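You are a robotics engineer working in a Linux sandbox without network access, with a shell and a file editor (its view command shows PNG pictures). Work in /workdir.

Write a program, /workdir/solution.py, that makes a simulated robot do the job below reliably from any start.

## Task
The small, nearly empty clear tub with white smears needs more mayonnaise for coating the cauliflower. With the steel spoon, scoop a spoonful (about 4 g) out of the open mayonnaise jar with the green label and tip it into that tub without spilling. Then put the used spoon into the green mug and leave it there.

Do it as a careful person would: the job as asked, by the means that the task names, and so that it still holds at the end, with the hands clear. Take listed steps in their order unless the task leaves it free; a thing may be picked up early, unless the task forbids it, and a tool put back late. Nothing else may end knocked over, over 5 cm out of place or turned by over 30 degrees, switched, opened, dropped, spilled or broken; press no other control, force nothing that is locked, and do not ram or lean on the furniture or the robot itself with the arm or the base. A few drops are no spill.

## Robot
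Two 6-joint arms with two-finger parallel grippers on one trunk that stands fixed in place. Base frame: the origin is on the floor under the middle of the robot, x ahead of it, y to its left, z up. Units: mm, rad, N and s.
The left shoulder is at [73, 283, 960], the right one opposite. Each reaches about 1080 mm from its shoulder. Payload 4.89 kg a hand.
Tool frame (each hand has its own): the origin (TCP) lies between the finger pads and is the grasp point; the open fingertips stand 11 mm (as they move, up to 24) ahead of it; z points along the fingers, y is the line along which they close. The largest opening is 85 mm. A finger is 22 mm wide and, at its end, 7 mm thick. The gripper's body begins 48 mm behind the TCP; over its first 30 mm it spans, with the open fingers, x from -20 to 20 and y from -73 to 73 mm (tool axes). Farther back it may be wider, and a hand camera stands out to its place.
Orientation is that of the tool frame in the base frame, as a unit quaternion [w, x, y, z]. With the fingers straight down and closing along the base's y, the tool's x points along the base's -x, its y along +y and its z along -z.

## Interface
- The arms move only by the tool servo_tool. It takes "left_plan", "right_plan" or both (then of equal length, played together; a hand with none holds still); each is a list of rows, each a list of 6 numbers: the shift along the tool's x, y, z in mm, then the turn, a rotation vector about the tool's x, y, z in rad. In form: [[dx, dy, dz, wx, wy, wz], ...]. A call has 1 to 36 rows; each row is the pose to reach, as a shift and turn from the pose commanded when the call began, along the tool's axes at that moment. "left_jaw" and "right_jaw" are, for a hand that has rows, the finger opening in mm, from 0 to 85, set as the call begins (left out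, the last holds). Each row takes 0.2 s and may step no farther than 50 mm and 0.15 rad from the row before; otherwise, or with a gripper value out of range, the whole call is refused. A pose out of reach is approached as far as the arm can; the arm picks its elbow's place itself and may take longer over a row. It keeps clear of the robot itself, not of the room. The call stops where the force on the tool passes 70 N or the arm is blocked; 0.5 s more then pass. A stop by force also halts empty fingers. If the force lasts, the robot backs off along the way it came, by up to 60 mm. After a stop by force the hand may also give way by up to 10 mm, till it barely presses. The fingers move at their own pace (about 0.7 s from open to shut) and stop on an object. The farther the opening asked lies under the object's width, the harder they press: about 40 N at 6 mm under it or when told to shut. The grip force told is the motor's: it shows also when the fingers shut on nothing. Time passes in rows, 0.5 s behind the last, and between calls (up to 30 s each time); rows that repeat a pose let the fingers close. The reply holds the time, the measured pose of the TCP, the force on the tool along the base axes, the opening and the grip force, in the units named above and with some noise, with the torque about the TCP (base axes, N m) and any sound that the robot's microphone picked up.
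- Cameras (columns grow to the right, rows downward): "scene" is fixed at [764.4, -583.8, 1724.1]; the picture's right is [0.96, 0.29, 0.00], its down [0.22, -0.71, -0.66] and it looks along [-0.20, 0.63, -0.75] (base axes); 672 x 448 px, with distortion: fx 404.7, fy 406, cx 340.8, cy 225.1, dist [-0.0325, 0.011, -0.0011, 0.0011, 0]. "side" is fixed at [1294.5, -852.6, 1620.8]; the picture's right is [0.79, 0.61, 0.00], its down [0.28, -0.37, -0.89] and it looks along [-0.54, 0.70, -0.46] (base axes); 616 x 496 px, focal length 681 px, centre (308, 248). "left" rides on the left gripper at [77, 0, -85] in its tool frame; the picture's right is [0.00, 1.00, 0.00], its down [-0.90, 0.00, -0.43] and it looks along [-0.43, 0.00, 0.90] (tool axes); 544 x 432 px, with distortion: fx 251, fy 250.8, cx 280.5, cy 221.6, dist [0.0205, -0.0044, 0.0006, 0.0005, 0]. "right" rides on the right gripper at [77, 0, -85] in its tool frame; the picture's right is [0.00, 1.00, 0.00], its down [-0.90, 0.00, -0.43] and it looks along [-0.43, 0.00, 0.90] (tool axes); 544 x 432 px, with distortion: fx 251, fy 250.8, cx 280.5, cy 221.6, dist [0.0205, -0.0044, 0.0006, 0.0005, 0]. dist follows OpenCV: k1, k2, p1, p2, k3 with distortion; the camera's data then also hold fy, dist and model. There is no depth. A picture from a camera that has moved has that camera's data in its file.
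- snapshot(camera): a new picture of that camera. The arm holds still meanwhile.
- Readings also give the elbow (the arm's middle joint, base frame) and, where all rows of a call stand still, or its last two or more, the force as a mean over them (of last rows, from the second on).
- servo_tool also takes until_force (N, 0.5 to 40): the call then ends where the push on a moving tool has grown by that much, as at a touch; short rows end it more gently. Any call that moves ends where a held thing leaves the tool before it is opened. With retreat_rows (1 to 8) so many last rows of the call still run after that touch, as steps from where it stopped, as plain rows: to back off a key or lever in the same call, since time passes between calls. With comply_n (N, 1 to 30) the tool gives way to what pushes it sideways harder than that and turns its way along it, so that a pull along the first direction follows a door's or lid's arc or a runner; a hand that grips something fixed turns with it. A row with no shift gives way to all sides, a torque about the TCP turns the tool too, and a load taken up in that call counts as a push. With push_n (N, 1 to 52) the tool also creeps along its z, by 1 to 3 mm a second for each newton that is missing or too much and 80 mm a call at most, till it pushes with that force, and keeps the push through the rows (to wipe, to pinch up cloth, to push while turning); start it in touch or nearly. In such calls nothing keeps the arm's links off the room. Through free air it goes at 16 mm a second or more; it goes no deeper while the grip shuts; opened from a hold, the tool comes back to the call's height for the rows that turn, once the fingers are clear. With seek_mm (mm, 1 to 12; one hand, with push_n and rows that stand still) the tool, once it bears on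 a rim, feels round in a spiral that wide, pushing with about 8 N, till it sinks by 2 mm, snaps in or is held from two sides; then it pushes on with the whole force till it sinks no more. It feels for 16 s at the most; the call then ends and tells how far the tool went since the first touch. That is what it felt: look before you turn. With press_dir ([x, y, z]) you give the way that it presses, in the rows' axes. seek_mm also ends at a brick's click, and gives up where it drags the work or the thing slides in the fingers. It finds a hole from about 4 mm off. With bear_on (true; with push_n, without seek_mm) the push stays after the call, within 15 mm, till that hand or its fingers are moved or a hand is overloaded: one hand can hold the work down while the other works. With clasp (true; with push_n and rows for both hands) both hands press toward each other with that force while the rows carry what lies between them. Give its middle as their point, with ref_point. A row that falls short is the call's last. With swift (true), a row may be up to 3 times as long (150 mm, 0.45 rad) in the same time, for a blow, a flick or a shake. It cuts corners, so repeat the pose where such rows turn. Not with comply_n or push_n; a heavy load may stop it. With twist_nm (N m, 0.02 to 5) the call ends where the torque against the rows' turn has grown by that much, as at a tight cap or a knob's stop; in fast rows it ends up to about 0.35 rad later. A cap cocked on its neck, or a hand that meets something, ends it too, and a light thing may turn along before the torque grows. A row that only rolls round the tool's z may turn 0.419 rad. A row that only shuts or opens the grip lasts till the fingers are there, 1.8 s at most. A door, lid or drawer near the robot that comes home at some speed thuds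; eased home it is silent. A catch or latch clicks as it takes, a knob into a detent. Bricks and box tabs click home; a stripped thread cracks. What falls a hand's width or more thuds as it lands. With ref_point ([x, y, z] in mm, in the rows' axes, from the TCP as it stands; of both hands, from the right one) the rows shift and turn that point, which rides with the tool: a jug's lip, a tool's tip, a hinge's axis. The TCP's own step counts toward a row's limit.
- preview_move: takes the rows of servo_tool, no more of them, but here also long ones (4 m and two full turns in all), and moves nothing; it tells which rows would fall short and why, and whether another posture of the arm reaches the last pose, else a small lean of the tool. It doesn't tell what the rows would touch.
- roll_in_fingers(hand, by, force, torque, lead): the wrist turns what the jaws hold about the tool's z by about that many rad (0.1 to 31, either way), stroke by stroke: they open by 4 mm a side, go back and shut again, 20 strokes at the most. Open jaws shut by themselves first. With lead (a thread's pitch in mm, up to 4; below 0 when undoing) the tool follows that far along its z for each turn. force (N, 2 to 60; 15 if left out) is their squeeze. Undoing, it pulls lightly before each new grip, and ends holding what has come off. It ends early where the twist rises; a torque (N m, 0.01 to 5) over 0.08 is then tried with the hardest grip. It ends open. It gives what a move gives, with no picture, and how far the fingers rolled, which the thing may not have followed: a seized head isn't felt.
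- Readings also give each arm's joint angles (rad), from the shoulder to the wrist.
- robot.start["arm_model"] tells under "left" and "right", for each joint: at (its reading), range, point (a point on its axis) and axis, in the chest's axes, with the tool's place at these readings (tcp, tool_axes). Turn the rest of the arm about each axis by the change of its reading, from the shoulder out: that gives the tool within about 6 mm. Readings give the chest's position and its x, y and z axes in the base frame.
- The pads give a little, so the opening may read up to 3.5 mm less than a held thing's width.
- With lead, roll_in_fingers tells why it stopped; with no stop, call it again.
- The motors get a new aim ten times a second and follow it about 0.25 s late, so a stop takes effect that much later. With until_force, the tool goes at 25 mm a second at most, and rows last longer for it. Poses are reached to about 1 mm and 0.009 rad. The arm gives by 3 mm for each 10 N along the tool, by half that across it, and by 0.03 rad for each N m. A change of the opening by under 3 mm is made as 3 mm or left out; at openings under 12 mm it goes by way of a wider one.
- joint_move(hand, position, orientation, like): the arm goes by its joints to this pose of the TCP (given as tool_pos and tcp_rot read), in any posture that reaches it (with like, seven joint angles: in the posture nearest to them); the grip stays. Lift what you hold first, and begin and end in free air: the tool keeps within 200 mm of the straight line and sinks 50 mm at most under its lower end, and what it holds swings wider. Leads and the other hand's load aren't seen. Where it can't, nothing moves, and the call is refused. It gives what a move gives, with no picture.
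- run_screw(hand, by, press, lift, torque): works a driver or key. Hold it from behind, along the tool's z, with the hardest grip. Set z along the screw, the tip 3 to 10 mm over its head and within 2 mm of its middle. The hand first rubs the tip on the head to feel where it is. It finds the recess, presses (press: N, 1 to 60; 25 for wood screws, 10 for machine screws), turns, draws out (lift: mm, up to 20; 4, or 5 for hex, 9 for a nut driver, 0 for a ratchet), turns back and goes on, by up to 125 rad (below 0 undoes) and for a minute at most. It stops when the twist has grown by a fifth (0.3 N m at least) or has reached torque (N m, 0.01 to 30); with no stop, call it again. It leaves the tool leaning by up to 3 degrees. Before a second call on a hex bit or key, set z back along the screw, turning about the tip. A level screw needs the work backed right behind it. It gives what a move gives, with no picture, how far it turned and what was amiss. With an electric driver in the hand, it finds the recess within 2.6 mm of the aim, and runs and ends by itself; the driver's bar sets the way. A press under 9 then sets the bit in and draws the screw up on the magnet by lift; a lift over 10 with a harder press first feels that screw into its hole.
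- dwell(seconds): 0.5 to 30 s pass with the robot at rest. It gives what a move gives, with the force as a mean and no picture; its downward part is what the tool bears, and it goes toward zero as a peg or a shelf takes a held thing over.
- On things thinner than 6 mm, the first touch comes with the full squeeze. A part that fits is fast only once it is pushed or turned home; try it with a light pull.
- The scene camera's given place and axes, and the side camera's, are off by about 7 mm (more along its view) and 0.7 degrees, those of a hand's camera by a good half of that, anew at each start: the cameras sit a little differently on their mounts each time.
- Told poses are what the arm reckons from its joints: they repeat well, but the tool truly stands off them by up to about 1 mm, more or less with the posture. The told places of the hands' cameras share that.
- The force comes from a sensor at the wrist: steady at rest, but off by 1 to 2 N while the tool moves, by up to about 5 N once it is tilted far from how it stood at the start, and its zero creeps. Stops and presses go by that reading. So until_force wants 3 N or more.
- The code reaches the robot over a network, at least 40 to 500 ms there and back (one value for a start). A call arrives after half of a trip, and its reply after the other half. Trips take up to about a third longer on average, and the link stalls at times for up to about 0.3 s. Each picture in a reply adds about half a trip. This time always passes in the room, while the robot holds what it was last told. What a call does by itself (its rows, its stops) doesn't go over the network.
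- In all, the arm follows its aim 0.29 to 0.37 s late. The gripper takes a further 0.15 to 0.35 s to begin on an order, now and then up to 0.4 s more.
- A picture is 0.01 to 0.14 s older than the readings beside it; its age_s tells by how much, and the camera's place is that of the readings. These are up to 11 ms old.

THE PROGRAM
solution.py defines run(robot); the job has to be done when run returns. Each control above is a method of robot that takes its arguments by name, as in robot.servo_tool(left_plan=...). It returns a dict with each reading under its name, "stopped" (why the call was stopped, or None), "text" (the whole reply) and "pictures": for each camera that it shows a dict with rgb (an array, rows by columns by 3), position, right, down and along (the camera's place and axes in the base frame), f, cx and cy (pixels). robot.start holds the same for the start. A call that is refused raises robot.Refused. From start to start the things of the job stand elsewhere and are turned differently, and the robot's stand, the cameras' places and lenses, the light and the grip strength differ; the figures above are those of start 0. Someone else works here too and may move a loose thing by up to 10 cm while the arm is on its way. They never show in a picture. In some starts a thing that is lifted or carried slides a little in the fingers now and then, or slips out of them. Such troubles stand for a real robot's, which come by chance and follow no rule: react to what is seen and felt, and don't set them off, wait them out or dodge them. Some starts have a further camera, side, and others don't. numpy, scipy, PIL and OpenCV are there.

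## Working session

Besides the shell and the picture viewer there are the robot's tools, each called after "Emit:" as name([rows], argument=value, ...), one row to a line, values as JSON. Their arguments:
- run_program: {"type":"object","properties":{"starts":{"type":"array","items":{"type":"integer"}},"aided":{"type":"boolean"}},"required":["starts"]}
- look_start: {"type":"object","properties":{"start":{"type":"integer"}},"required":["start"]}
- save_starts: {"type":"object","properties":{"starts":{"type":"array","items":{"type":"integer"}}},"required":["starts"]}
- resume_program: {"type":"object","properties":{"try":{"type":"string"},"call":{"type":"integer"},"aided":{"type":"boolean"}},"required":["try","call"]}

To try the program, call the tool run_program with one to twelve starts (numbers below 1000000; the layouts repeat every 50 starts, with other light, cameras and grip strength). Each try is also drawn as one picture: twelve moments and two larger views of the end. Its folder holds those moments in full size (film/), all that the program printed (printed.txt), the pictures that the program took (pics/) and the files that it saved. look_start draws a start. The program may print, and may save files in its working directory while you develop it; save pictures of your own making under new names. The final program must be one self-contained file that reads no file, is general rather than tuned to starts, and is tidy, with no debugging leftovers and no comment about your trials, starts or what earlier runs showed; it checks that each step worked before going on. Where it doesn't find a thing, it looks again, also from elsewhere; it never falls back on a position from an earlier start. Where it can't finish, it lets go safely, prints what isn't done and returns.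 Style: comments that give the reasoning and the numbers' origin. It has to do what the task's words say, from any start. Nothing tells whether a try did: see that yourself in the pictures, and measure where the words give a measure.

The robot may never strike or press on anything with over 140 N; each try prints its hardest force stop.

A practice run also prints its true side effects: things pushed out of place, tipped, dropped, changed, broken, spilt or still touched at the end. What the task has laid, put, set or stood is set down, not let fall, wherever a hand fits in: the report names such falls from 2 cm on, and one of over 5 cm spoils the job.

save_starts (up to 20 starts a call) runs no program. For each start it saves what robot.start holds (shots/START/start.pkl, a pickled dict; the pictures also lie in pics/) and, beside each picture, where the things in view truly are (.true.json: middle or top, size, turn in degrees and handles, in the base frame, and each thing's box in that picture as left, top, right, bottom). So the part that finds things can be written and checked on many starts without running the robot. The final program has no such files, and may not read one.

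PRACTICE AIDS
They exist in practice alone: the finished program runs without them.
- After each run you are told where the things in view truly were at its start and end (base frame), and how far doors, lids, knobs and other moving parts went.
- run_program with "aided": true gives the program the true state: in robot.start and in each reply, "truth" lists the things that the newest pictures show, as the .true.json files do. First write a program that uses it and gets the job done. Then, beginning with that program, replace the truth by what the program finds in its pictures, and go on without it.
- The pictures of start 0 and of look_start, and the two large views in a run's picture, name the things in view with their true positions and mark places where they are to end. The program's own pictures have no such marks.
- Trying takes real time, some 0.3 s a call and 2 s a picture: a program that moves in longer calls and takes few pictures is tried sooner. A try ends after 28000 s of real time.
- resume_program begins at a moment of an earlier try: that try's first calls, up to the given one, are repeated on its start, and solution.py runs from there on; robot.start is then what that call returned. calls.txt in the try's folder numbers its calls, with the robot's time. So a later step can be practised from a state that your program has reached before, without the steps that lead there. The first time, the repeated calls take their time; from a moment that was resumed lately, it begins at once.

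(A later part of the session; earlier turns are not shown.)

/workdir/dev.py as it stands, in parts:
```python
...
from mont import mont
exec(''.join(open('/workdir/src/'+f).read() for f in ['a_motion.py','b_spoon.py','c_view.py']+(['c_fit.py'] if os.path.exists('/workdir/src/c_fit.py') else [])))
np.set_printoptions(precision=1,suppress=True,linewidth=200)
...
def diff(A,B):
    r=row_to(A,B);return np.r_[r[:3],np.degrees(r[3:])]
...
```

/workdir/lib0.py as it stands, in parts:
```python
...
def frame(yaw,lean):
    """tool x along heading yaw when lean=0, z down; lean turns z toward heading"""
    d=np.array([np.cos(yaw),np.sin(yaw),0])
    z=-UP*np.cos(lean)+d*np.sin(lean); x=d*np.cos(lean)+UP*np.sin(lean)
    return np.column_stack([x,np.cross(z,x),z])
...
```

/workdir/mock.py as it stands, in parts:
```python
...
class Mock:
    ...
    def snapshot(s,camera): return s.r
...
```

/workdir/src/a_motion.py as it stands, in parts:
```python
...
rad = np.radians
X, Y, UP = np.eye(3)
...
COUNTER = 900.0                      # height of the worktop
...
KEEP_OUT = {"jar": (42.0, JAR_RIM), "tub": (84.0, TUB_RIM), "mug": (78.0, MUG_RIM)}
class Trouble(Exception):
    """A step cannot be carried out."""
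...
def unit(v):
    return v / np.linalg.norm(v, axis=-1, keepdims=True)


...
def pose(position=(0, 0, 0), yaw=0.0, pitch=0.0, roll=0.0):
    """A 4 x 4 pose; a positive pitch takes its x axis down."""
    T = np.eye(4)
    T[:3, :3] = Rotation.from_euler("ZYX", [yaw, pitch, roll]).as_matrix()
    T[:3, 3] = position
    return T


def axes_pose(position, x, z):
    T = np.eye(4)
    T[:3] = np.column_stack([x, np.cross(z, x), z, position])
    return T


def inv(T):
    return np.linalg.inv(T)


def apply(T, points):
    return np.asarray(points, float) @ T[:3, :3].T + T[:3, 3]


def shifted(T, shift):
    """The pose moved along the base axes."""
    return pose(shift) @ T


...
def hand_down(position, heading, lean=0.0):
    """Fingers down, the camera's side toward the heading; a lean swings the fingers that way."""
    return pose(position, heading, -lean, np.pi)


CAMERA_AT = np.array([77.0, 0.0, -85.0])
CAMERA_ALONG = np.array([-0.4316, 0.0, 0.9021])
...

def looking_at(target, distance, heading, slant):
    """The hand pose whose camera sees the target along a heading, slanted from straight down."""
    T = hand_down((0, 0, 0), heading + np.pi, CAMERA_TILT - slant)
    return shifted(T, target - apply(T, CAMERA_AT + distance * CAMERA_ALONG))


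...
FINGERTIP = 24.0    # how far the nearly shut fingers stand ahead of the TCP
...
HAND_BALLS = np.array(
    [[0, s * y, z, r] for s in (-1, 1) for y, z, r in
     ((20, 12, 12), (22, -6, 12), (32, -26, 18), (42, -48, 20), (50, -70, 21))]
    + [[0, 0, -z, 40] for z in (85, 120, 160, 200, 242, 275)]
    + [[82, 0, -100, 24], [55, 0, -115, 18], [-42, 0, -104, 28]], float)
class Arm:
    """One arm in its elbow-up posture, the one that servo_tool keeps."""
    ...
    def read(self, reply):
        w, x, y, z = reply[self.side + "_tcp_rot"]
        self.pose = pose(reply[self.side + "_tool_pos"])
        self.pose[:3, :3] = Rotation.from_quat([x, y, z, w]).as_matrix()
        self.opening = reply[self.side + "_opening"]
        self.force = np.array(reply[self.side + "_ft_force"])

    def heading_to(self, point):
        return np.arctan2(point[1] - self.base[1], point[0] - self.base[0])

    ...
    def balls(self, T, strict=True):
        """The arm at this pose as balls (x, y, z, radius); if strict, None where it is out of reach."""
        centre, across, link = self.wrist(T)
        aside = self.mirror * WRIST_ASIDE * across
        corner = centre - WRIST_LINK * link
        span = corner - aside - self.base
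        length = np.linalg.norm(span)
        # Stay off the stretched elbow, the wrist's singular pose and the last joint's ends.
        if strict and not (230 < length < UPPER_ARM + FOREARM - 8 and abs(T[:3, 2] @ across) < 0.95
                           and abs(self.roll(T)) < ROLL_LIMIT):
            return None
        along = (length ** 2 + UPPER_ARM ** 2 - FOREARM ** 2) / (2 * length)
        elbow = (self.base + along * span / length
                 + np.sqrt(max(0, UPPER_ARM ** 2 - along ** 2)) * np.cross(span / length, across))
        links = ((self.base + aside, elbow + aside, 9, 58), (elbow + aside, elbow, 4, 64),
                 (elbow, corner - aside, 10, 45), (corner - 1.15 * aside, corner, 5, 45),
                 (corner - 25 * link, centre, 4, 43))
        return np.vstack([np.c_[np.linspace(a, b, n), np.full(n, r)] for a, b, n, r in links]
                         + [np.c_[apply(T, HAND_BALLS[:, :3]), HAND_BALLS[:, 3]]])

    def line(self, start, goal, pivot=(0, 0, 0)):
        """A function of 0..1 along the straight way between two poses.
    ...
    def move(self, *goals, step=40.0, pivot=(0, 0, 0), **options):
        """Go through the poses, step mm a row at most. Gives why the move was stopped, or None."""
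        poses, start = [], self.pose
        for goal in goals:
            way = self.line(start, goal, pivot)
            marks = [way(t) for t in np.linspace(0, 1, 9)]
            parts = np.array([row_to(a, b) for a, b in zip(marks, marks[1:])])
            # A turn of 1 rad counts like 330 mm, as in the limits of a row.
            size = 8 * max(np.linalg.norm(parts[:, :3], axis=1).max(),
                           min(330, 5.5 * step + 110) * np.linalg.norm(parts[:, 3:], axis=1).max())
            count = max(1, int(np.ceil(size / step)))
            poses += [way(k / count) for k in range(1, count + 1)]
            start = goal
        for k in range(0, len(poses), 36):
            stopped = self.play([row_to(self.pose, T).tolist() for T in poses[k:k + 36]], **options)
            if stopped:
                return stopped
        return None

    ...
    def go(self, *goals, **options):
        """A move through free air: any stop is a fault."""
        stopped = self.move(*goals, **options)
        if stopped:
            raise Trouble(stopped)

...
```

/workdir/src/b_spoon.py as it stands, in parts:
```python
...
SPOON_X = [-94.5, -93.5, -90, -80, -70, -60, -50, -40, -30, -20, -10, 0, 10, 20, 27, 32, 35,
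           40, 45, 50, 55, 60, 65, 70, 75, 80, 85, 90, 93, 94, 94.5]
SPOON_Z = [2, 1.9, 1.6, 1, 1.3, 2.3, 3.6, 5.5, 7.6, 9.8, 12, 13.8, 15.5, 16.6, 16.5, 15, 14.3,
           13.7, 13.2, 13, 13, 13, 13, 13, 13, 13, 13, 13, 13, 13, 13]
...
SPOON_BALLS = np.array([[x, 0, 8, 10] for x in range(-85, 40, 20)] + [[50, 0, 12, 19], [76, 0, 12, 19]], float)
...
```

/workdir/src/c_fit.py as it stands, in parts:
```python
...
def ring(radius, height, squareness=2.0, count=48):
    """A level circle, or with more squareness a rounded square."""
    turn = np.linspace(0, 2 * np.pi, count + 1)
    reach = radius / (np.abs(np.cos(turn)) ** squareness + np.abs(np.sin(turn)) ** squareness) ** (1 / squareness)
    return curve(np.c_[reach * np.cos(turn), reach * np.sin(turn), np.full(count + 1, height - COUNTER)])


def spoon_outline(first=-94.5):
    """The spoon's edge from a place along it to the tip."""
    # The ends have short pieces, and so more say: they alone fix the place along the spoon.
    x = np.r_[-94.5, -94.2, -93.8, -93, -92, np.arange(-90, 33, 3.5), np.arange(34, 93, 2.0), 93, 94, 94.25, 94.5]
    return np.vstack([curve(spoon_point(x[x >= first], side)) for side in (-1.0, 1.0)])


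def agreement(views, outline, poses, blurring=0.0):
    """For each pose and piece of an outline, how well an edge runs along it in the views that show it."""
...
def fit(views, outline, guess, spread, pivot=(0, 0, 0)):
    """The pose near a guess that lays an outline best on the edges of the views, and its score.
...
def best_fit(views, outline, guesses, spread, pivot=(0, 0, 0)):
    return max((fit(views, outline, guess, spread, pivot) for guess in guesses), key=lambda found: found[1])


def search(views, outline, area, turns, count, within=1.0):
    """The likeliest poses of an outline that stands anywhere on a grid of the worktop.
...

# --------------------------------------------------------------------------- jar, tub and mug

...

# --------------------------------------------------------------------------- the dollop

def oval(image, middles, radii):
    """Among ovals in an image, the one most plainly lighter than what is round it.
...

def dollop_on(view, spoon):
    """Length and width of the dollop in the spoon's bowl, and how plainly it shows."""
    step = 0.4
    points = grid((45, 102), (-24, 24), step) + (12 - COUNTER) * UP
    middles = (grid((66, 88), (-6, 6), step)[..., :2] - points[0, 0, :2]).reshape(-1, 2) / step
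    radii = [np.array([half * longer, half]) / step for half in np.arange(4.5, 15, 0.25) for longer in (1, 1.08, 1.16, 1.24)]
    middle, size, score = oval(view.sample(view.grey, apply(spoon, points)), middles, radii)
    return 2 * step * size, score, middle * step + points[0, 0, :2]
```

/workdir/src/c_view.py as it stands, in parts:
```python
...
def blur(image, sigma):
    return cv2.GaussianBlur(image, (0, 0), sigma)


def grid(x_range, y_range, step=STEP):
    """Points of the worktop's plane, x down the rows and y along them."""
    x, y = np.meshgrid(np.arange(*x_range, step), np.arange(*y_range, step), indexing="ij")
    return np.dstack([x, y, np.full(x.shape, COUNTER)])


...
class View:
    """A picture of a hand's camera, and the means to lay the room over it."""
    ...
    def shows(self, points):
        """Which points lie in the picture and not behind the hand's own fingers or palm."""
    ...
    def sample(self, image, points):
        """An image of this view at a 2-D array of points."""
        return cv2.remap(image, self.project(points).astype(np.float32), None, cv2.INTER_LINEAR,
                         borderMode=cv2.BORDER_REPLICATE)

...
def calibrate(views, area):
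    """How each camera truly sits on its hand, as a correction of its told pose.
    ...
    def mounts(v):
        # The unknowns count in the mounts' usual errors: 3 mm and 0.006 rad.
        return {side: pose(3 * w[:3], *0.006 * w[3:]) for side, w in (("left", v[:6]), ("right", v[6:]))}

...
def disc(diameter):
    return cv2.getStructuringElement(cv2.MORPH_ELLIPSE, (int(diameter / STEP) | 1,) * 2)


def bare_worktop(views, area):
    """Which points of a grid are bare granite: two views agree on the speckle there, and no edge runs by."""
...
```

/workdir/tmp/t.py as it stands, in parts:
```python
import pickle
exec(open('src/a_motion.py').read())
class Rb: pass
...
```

View /workdir/tmp/m.png

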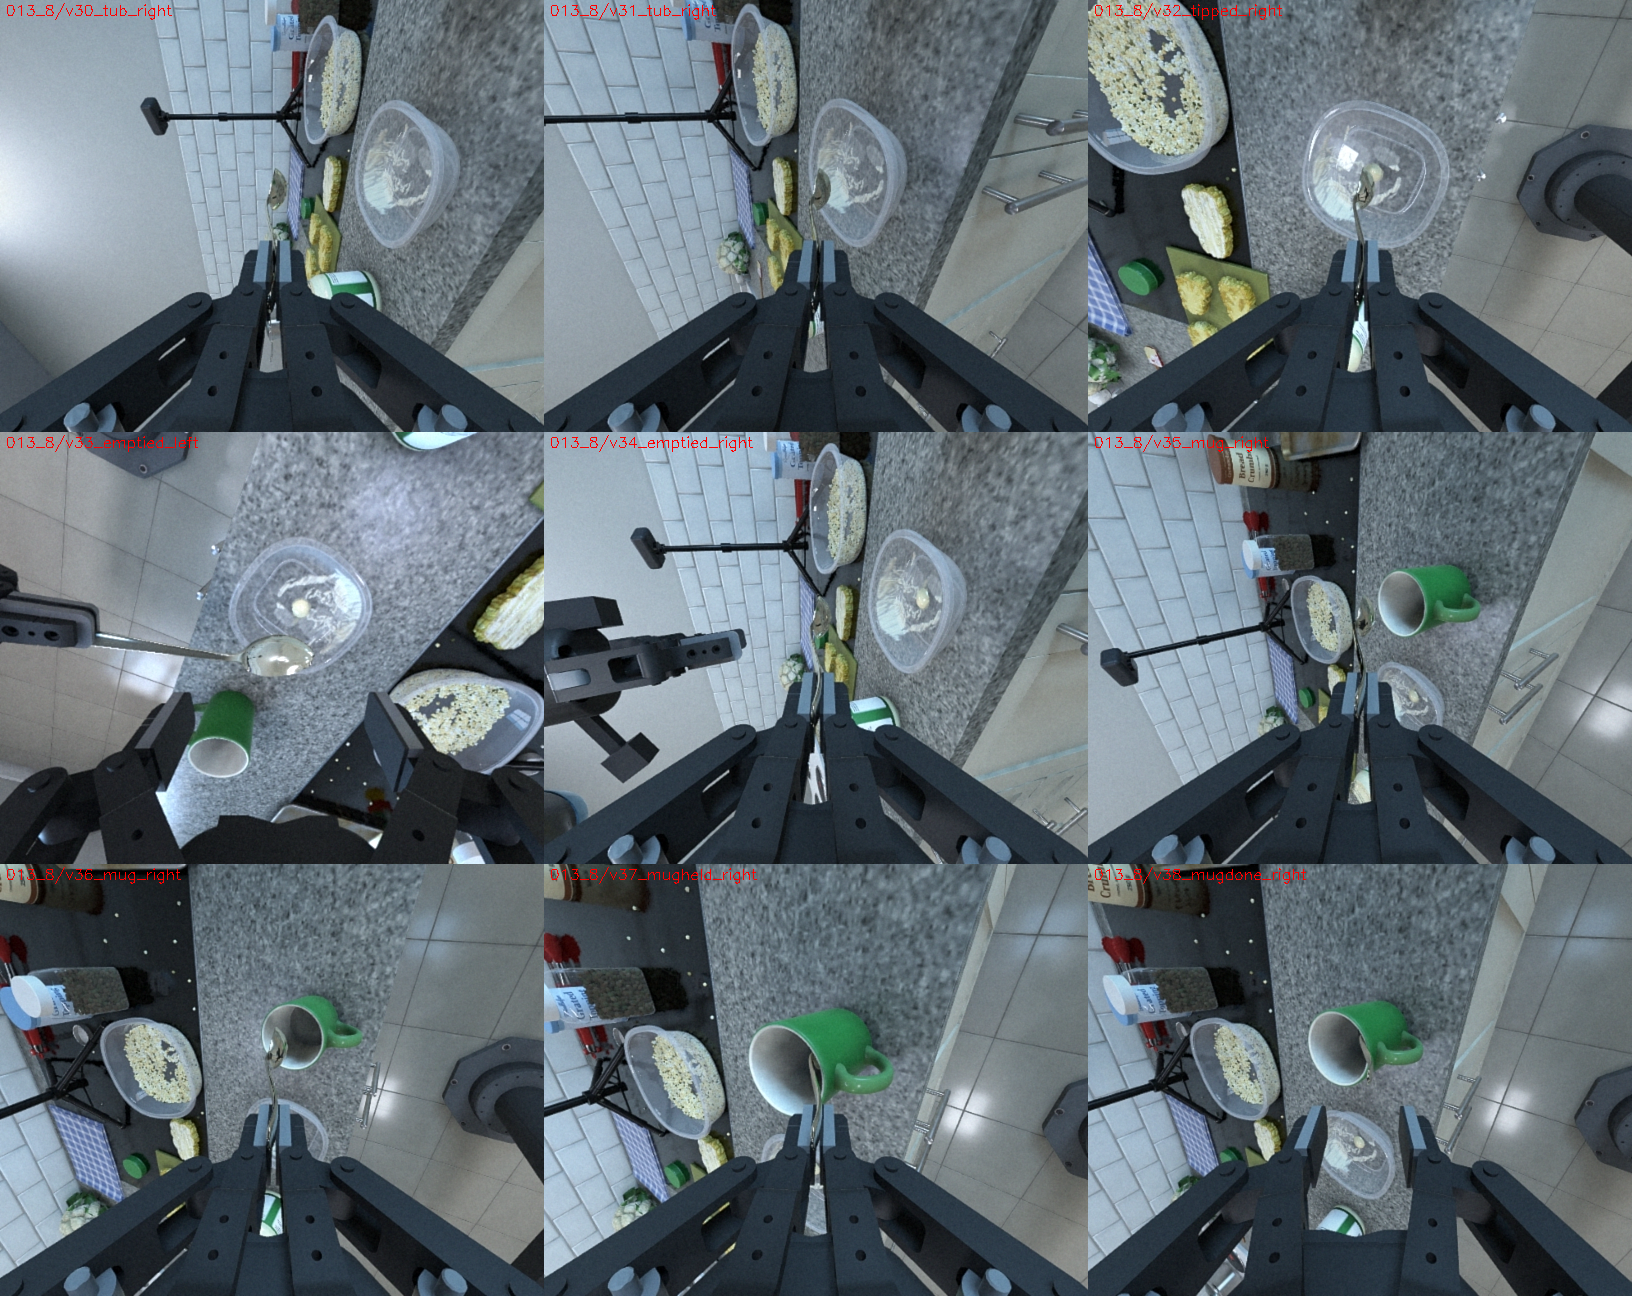

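```bash
cd /workdir; mkdir -p old; cp src/d_task.py old/d_task_aided.py; mv src/c_truth.py old/; python3 - <<'E'
s=open('src/c_fit.py').read()
a=s.index("# --------------------------------------------------------------------------- jar, tub and mug");b=s.index("# --------------------------------------------------------------------------- the dollop")
s=s[:a]+'''# --------------------------------------------------------------------------- the things

# The circles that show from above: on the jar the shoulder, the cream disc in the neck and two
# lines of the lip; both edges of the tub's flange; both edges of the mug's white rim.
RIMS = {"jar": np.vstack([ring(41.0, 990), ring(28.8, 1006.5), ring(33.0, 1015), ring(31.0, 1025)]),
        "tub": np.vstack([ring(75.2, 938, 2.8), ring(67.0, 938, 2.8)]),
        "mug": np.vstack([ring(39.0, 994), ring(36.0, 994)])}
# An outline in its place scores 0.4 to 0.7, one on bare granite under 0.2.
LEAST_SCORE = {"jar": 0.33, "tub": 0.3, "mug": 0.48, "spoon": 0.3}
SPOON_OUTLINE = spoon_outline()


def has_its_colour(views, name, place):
    """The mug's wall is green, and the jar's mouth lighter than the granite."""
    found = []
    for view in views:
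        toward = unit((view.pose[:3, 3] - place) * (1, 1, 0))
        point = {"mug": place + 38 * toward + 60 * UP, "jar": place + 105 * UP, "tub": place}[name]
        if view.shows(point[None])[0]:
            red, green, blue = view.sample(blur(view.colour, 2), point[None, None])[0, 0]
            found.append({"mug": green - max(red, blue) > 0.15, "jar": red > np.median(view.grey) + 0.2, "tub": True}[name])
    return any(found)


def fit_rim(views, name, guess):
    """The pose of the jar, the tub or the mug if the views show it near the guess, else None."""
    found, score = fit(views, RIMS[name], guess, (3, 3, 0, 0, 0, 4 * (name == "tub")))
    return found if score > LEAST_SCORE[name] and has_its_colour(views, name, found[:3, 3]) else None


def fit_lying_spoon(views, guess):
    """The spoon's pose if the views show it on the worktop near the guess, else None."""
    found, _ = fit(views, SPOON_OUTLINE, guess, (3, 3, 0, 0, 0, 2))
    # Its round bowl lets it rest rolled by some 14 degrees to either side.
    rolled = [found @ pose((0, 0, 9), roll=roll) @ pose((0, 0, -9)) for roll in rad([-14, 0, 14])]
    found, score = best_fit(views, SPOON_OUTLINE, rolled, (1.5, 1.5, 1, 2, 0.4, 1), pivot=(0, 0, 9))
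    # A straight border matches the handle, but not the pieces of the bowl that run aslant.
    aslant = SPOON_OUTLINE[np.abs(np.diff(SPOON_OUTLINE[:, :, 1], axis=1)[:, 0]) > 0.4]
    return found if score > LEAST_SCORE["spoon"] and agreement(views, aslant, found[None]).sum() > 0.15 else None


class Room:
    """What is known of the worktop: where it is free, and what stands on it."""

    def __init__(self):
        self.area = grid((460, 1060), (-640, 760))
        self.things = {}
        # Till the survey is in, the whole area counts as worktop.
        self.edge, self.back = self.area[0, 0, 0], self.area[-1, 0, 0]
        self.free = np.ones(self.area.shape[:2], bool)
        self.to_clutter = np.full(self.free.shape, np.inf)

    def map_worktop(self, views):
        bare = bare_worktop(views, self.area)
        x = self.area[:, 0, 0]
        wide = x[bare[:, np.abs(self.area[0, :, 1]) < 450].mean(axis=1) > 0.4]
        if len(wide) * STEP < 100:
            raise Trouble("the worktop is not in view")
        self.edge, self.back = wide.min(), wide.max()
        # Closing the gaps adds what the things hide; the board stands out 25 mm from the rest behind.
        self.free = (ndimage.binary_fill_holes(cv2.morphologyEx(bare, cv2.MORPH_CLOSE, disc(90)))
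                     | ((x > self.edge) & (x < self.back - 30))[:, None])
        self.to_clutter = STEP * ndimage.distance_transform_edt(self.free | (x < self.back - 60)[:, None])

    def place(self, name):
        return self.things[name][:3, 3]

    def window(self, around):
        """The part of the maps that holds a thing moved by up to 100 mm from a place; all, for None."""
        if around is None:
            return np.s_[:, :]
        i, j = (around - self.area[0, 0])[:2] / STEP
        return tuple(slice(max(0, int(k - 220 / STEP)), int(k + 220 / STEP)) for k in (i, j))

    def find(self, views, name, around=None):
        """Look for the jar, the tub or the mug on the free strip, and note where it stands."""
        area = self.area[self.window(around)]
        strip = (area[..., 0] > self.edge - 40) & (area[..., 0] < self.back + 10)
        for guess in search(views, RIMS[name], area, rad(np.arange(0, 90, 10)) if name == "tub" else [0.0], 3, strip):
            if all(np.linalg.norm(guess[:3, 3] - self.place(other)) > 50 for other in self.things if other != name):
                found = fit_rim(views, name, guess)
                if found is not None:
                    self.things[name] = found
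                    return True
        return False

    def find_spoon(self, views, around=None):
        window = self.window(around)
        for guess in search(views, SPOON_OUTLINE, self.area[window], rad(np.arange(0, 360, 4)), 4, self.free[window]):
            found = fit_lying_spoon(views, guess)
            if found is not None:
                return found
        return None

    def clutter_distance(self, points):
        """How far points are from the things at the back of the worktop, seen from above."""
        cells = np.clip((points[:, :2] - self.area[0, 0, :2]) / STEP, 0, np.subtract(self.free.shape, 1))
        return self.to_clutter[tuple(cells.astype(int).T)]

    def gap(self, balls, low=False):
        """How far balls stay from everything in the room; for a low hand, from the three things alone."""
        x, z = balls[:, 0], balls[:, 2]
        beyond = [(np.hypot(*(balls[:, :2] - self.place(name)[:2]).T) - KEEP_OUT[name][0], z - KEEP_OUT[name][1])
                  for name in self.things]
        if not low:
            # The worktop, the low things at its back, and the bottles and the tripod behind those.
            beyond += [(self.edge - x, z - COUNTER), (self.clutter_distance(balls), z - COUNTER - 60),
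                       (self.back + 110 - x, z - COUNTER - 450)]
        return min((np.hypot(np.maximum(aside, 0), np.maximum(above, 0)) - balls[:, 3]).min() for aside, above in beyond)


'''+s[b:]
a=s.index("def dollop_on")
s=s[:a]+'''def grams_on(view, spoon):
    """The weight of the dollop in the spoon's bowl, from its size as seen from above."""
    step = 0.4
    points = grid((45, 102), (-24, 24), step) + (12 - COUNTER) * UP
    middles = (grid((66, 88), (-6, 6), step)[..., :2] - points[0, 0, :2]).reshape(-1, 2) / step
    radii = [np.array([half * longer, half]) / step for half in np.arange(4.5, 15, 0.25) for longer in (1, 1.08, 1.16, 1.24)]
    _, size, score = oval(view.sample(view.grey, apply(spoon, points)), middles, radii)
    length, width = 2 * step * size
    grams_on.debug = length, width, score
    # A dollop scores over 0.7, glints in an empty bowl less. One of 4 g is 21 mm wide and 24 mm long.
    return 4.0 * (width / 21) ** 2.2 * (length / 24) if score > 0.66 else 0.0
'''
open('src/c_fit.py','w').write(s)

s=open('src/a_motion.py').read()
s=s.replace('''            start = goal
        for k in range(0, len(poses), 36):''','''            start = goal
        poses.append(start)    # a row at rest, so that the next picture is of a still hand
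        for k in range(0, len(poses), 36):''')
s=s.replace('''CAMERA_AT = np''','''def heading_of(T):
    return np.arctan2(T[1, 0], T[0, 0])


def distance(A, B):
    return np.linalg.norm(A[:3, 3] - B[:3, 3])


def placed(T, balls):
    """Balls (x, y, z, radius) that ride with a pose, in the base frame."""
    return np.c_[apply(T, balls[:, :3]), balls[:, 3]]


def gap(a, b):
    """The least distance between two sets of balls."""
    return (np.linalg.norm(a[:, None, :3] - b[None, :, :3], axis=2) - a[:, None, 3] - b[None, :, 3]).min()


CAMERA_AT = np''',1)
s=s.replace("+ [np.c_[apply(T, HAND_BALLS[:, :3]), HAND_BALLS[:, 3]]])","+ [placed(T, HAND_BALLS)])")
s=s.replace("def looking_at(target, distance, heading, slant)","def looking_at(target, away, heading, slant)").replace("CAMERA_AT + distance * CAMERA_ALONG","CAMERA_AT + away * CAMERA_ALONG")
open('src/a_motion.py','w').write(s)

s=open('src/b_spoon.py').read()
s+='''

PICK_X = 16.0     # the first hand pinches the neck, which arches off the worktop; the spoon balances there
HOLD_X = -70.0    # the second hand's pads cover the flat end of the handle


def hold_pose(x=HOLD_X, y=0.0, turn=0.0):
    """The spoon in the hand that works it: in line with the fingers, the pads on the handle's faces.

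    The pads then carry the load by shape, and leave only the TCP's place on the handle and a turn
    between them open. They lie along the piece of handle that they cover, bent by 1.5 degrees.
    """
    xs = np.clip(np.linspace(x - 13.5, x + FINGERTIP, 20), -93, 0)
    zs = np.interp(xs, SPOON_X, SPOON_Z)
    slope = (zs[-1] - zs[0]) / (xs[-1] - xs[0])
    flat = zs - slope * (xs - x)
    return inv(pose((x, y, (flat.max() + flat.min()) / 2), pitch=-slope - rad(1.5))
               @ pose(yaw=turn) @ axes_pose((0, 0, 0), -Y, X))
'''
open('src/b_spoon.py','w').write(s)
E
cat > src/d_task.py <<'E'


# --------------------------------------------------------------------------- the job

PICK_JAW, TAKE_JAW = 28.0, 40.0
WANTED, TOLERANCE = 4.0, 0.7    # grams
# The scoop as pairs of the spoon's pitch and its bowl's height over the jar's rim, a row each. The
# bowl goes in steeply, as the narrow mouth demands, and flattens on the way up as soon as it can.
HOVER, IN_MOUTH, SHOWN_PITCH = (56, 25), (56, -12), 18
DIG = [(56, -22), (56, -32)] + [(56, -41)] * 8 + [(pitch, 15 - pitch) for pitch in range(54, 39, -2)] + [(38, -22), (36, -19)]
RISE = [(33, -14), (30, -8), (27, 0), (24, 8), (21, 16)]
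GRAMS_PER_MM = 0.7    # what a deeper dig adds
POURING = 80          # a dollop clings up to a pitch of about 60 degrees


class Job:
    def __init__(self, robot):
        self.robot = robot
        self.left, self.right = Arm(robot, "left"), Arm(robot, "right")
        self.mounts = {"left": np.eye(4), "right": np.eye(4)}
        self.room = Room()
        self.spoon = None    # where the spoon was last known to be
        self.grip = None     # its pose in the hand that holds it
        self.loaded = self.served = self.put_away = False

    def look(self, arm):
        reply = self.robot.snapshot(camera=arm.side)
        arm.read(reply)
        return View(reply["pictures"][arm.side], arm, self.mounts[arm.side])

    def hand_for(self, spoon):
        return spoon @ inv(self.grip)

    # ----------------------------------------------------------------- keeping clear

    def other(self, arm):
        return self.left if arm is self.right else self.right

    def clearance(self, arm, poses, others=(), low=False):
        """The least gap of an arm at these poses from the room and from the other arm at its poses."""
        rest = [self.other(arm).balls(T, strict=False) for T in others]
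        if self.other(arm).holding:
            rest += [placed(T @ self.grip, SPOON_BALLS) for T in others]
        least = np.inf
        for T in poses:
            balls = arm.balls(T)
            if balls is None:
                return -np.inf
            least = min([least, self.room.gap(balls, low)] + [gap(balls, b) for b in rest])
        return least

    @staticmethod
    def rest_pose(arm):
        return hand_down((520, -430 * arm.mirror, 1250), np.pi)

    def travel(self, arm, goal, **options):
        """Go to a pose by the plainest way that clears everything."""
        start, other = arm.pose, self.other(arm)

        def margin(stops):
            poses = [arm.line(a, b)(t) for a, b in zip([start] + stops, stops) for t in np.linspace(0.1, 1, 10)]
            least = self.clearance(arm, poses, [other.pose])
            if arm.holding and least > 0:
                spoon = np.vstack([placed(T @ self.grip, SPOON_BALLS) for T in poses])
                least = min(least, self.room.gap(spoon), gap(spoon, other.balls(other.pose, strict=False)))
            return least

        def raised(T, height):
            return shifted(T, max(0, height - T[2, 3]) * UP)
        ways = [[goal]]
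        for height in (1070, 1120, 1200):
            ways += [[raised(start, height), goal], [raised(goal, height), goal],
                     [raised(start, height), raised(goal, height), goal]]
        ways += [[self.rest_pose(arm), goal], [raised(start, 1150), self.rest_pose(arm), raised(goal, 1150), goal]]
        best, best_margin = None, -2.0
        for stops in ways:
            found = margin(stops)
            if found > best_margin + 2:
                best, best_margin = stops, found
            if found > 15:
                break
        if best is None:
            raise Trouble("no clear way for the %s arm" % arm.side)
        arm.go(*best, **options)

    def rest(self, arm):
        if distance(arm.pose, self.rest_pose(arm)) > 20:
            self.travel(arm, self.rest_pose(arm))

    def view_of(self, arm, target, away, slant, turn):
        """A picture of the target from a clear pose as near to the wished one as can be, or None."""
        choices = sorted(itertools.product((0, -20, 20, -40, 40, -60, 60, -90, 90), (0, 10, -10, 20, 30), (0, 40, 90)),
                         key=lambda c: abs(c[0]) + 2.5 * abs(c[1]) + c[2])
        for more_turn, more_slant, farther in choices:
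            T = looking_at(target, away + farther, arm.heading_to(target) + rad(turn + more_turn), rad(slant + more_slant))
            if self.clearance(arm, [T], [self.other(arm).pose]) > 25:
                self.travel(arm, T, **({} if arm.holding else {"jaw": 85}))
                return self.look(arm)
        return None

    def views_of(self, arm, target, away, turns):
        views = [self.view_of(arm, target, away, 15, turn) for turn in turns]
        return [view for view in views if view]

    # ----------------------------------------------------------------- finding things

    def sweep(self, sign):
        """Both hands look along their halves of the worktop, turned a little each time."""
        views = []
        self.rest(self.left)
        for arm, stations in ((self.right, (30, -90, -210, -330, -450)), (self.left, (80, 200, 320, 440, 560))):
            for k, y in enumerate(stations):
                far = (k + (sign < 0)) % 2
                self.travel(arm, hand_down((650 + 70 * far, y, 1185 - 25 * far),
                                           np.pi + sign * rad(22) * (-1) ** k * arm.mirror, -rad(12) * far), jaw=85)
                views.append(self.look(arm))
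        return views

    def survey(self):
        """Map the worktop and find all four things, from a second set of places if need be."""
        views = []
        for sign in (1, -1):
            views += self.sweep(sign)
            if self.spoon is None and sign > 0:
                self.mounts = calibrate(views, self.room.area)
                for view in views:
                    view.pose = view.told @ self.mounts[view.side]
                self.room.map_worktop(views)
            self.room.things.clear()
            missing = [name for name in ("mug", "jar", "tub") if not self.room.find(views, name)]
            spoon = self.room.find_spoon(views)
            if spoon is not None and not missing:
                self.spoon = spoon
                return
        raise Trouble("cannot find the " + " and the ".join(missing or ["spoon"]))

    def find_spoon(self):
        """Close views of the lying spoon, first where it last was."""
        for turns, away in (((-45, 45), 240), ((0, 80, -80), 330), ((-45, 45), 240)):
            if away == 240 and turns is self.tried:
                pass
        return None
E
```

```text
(no output)
```

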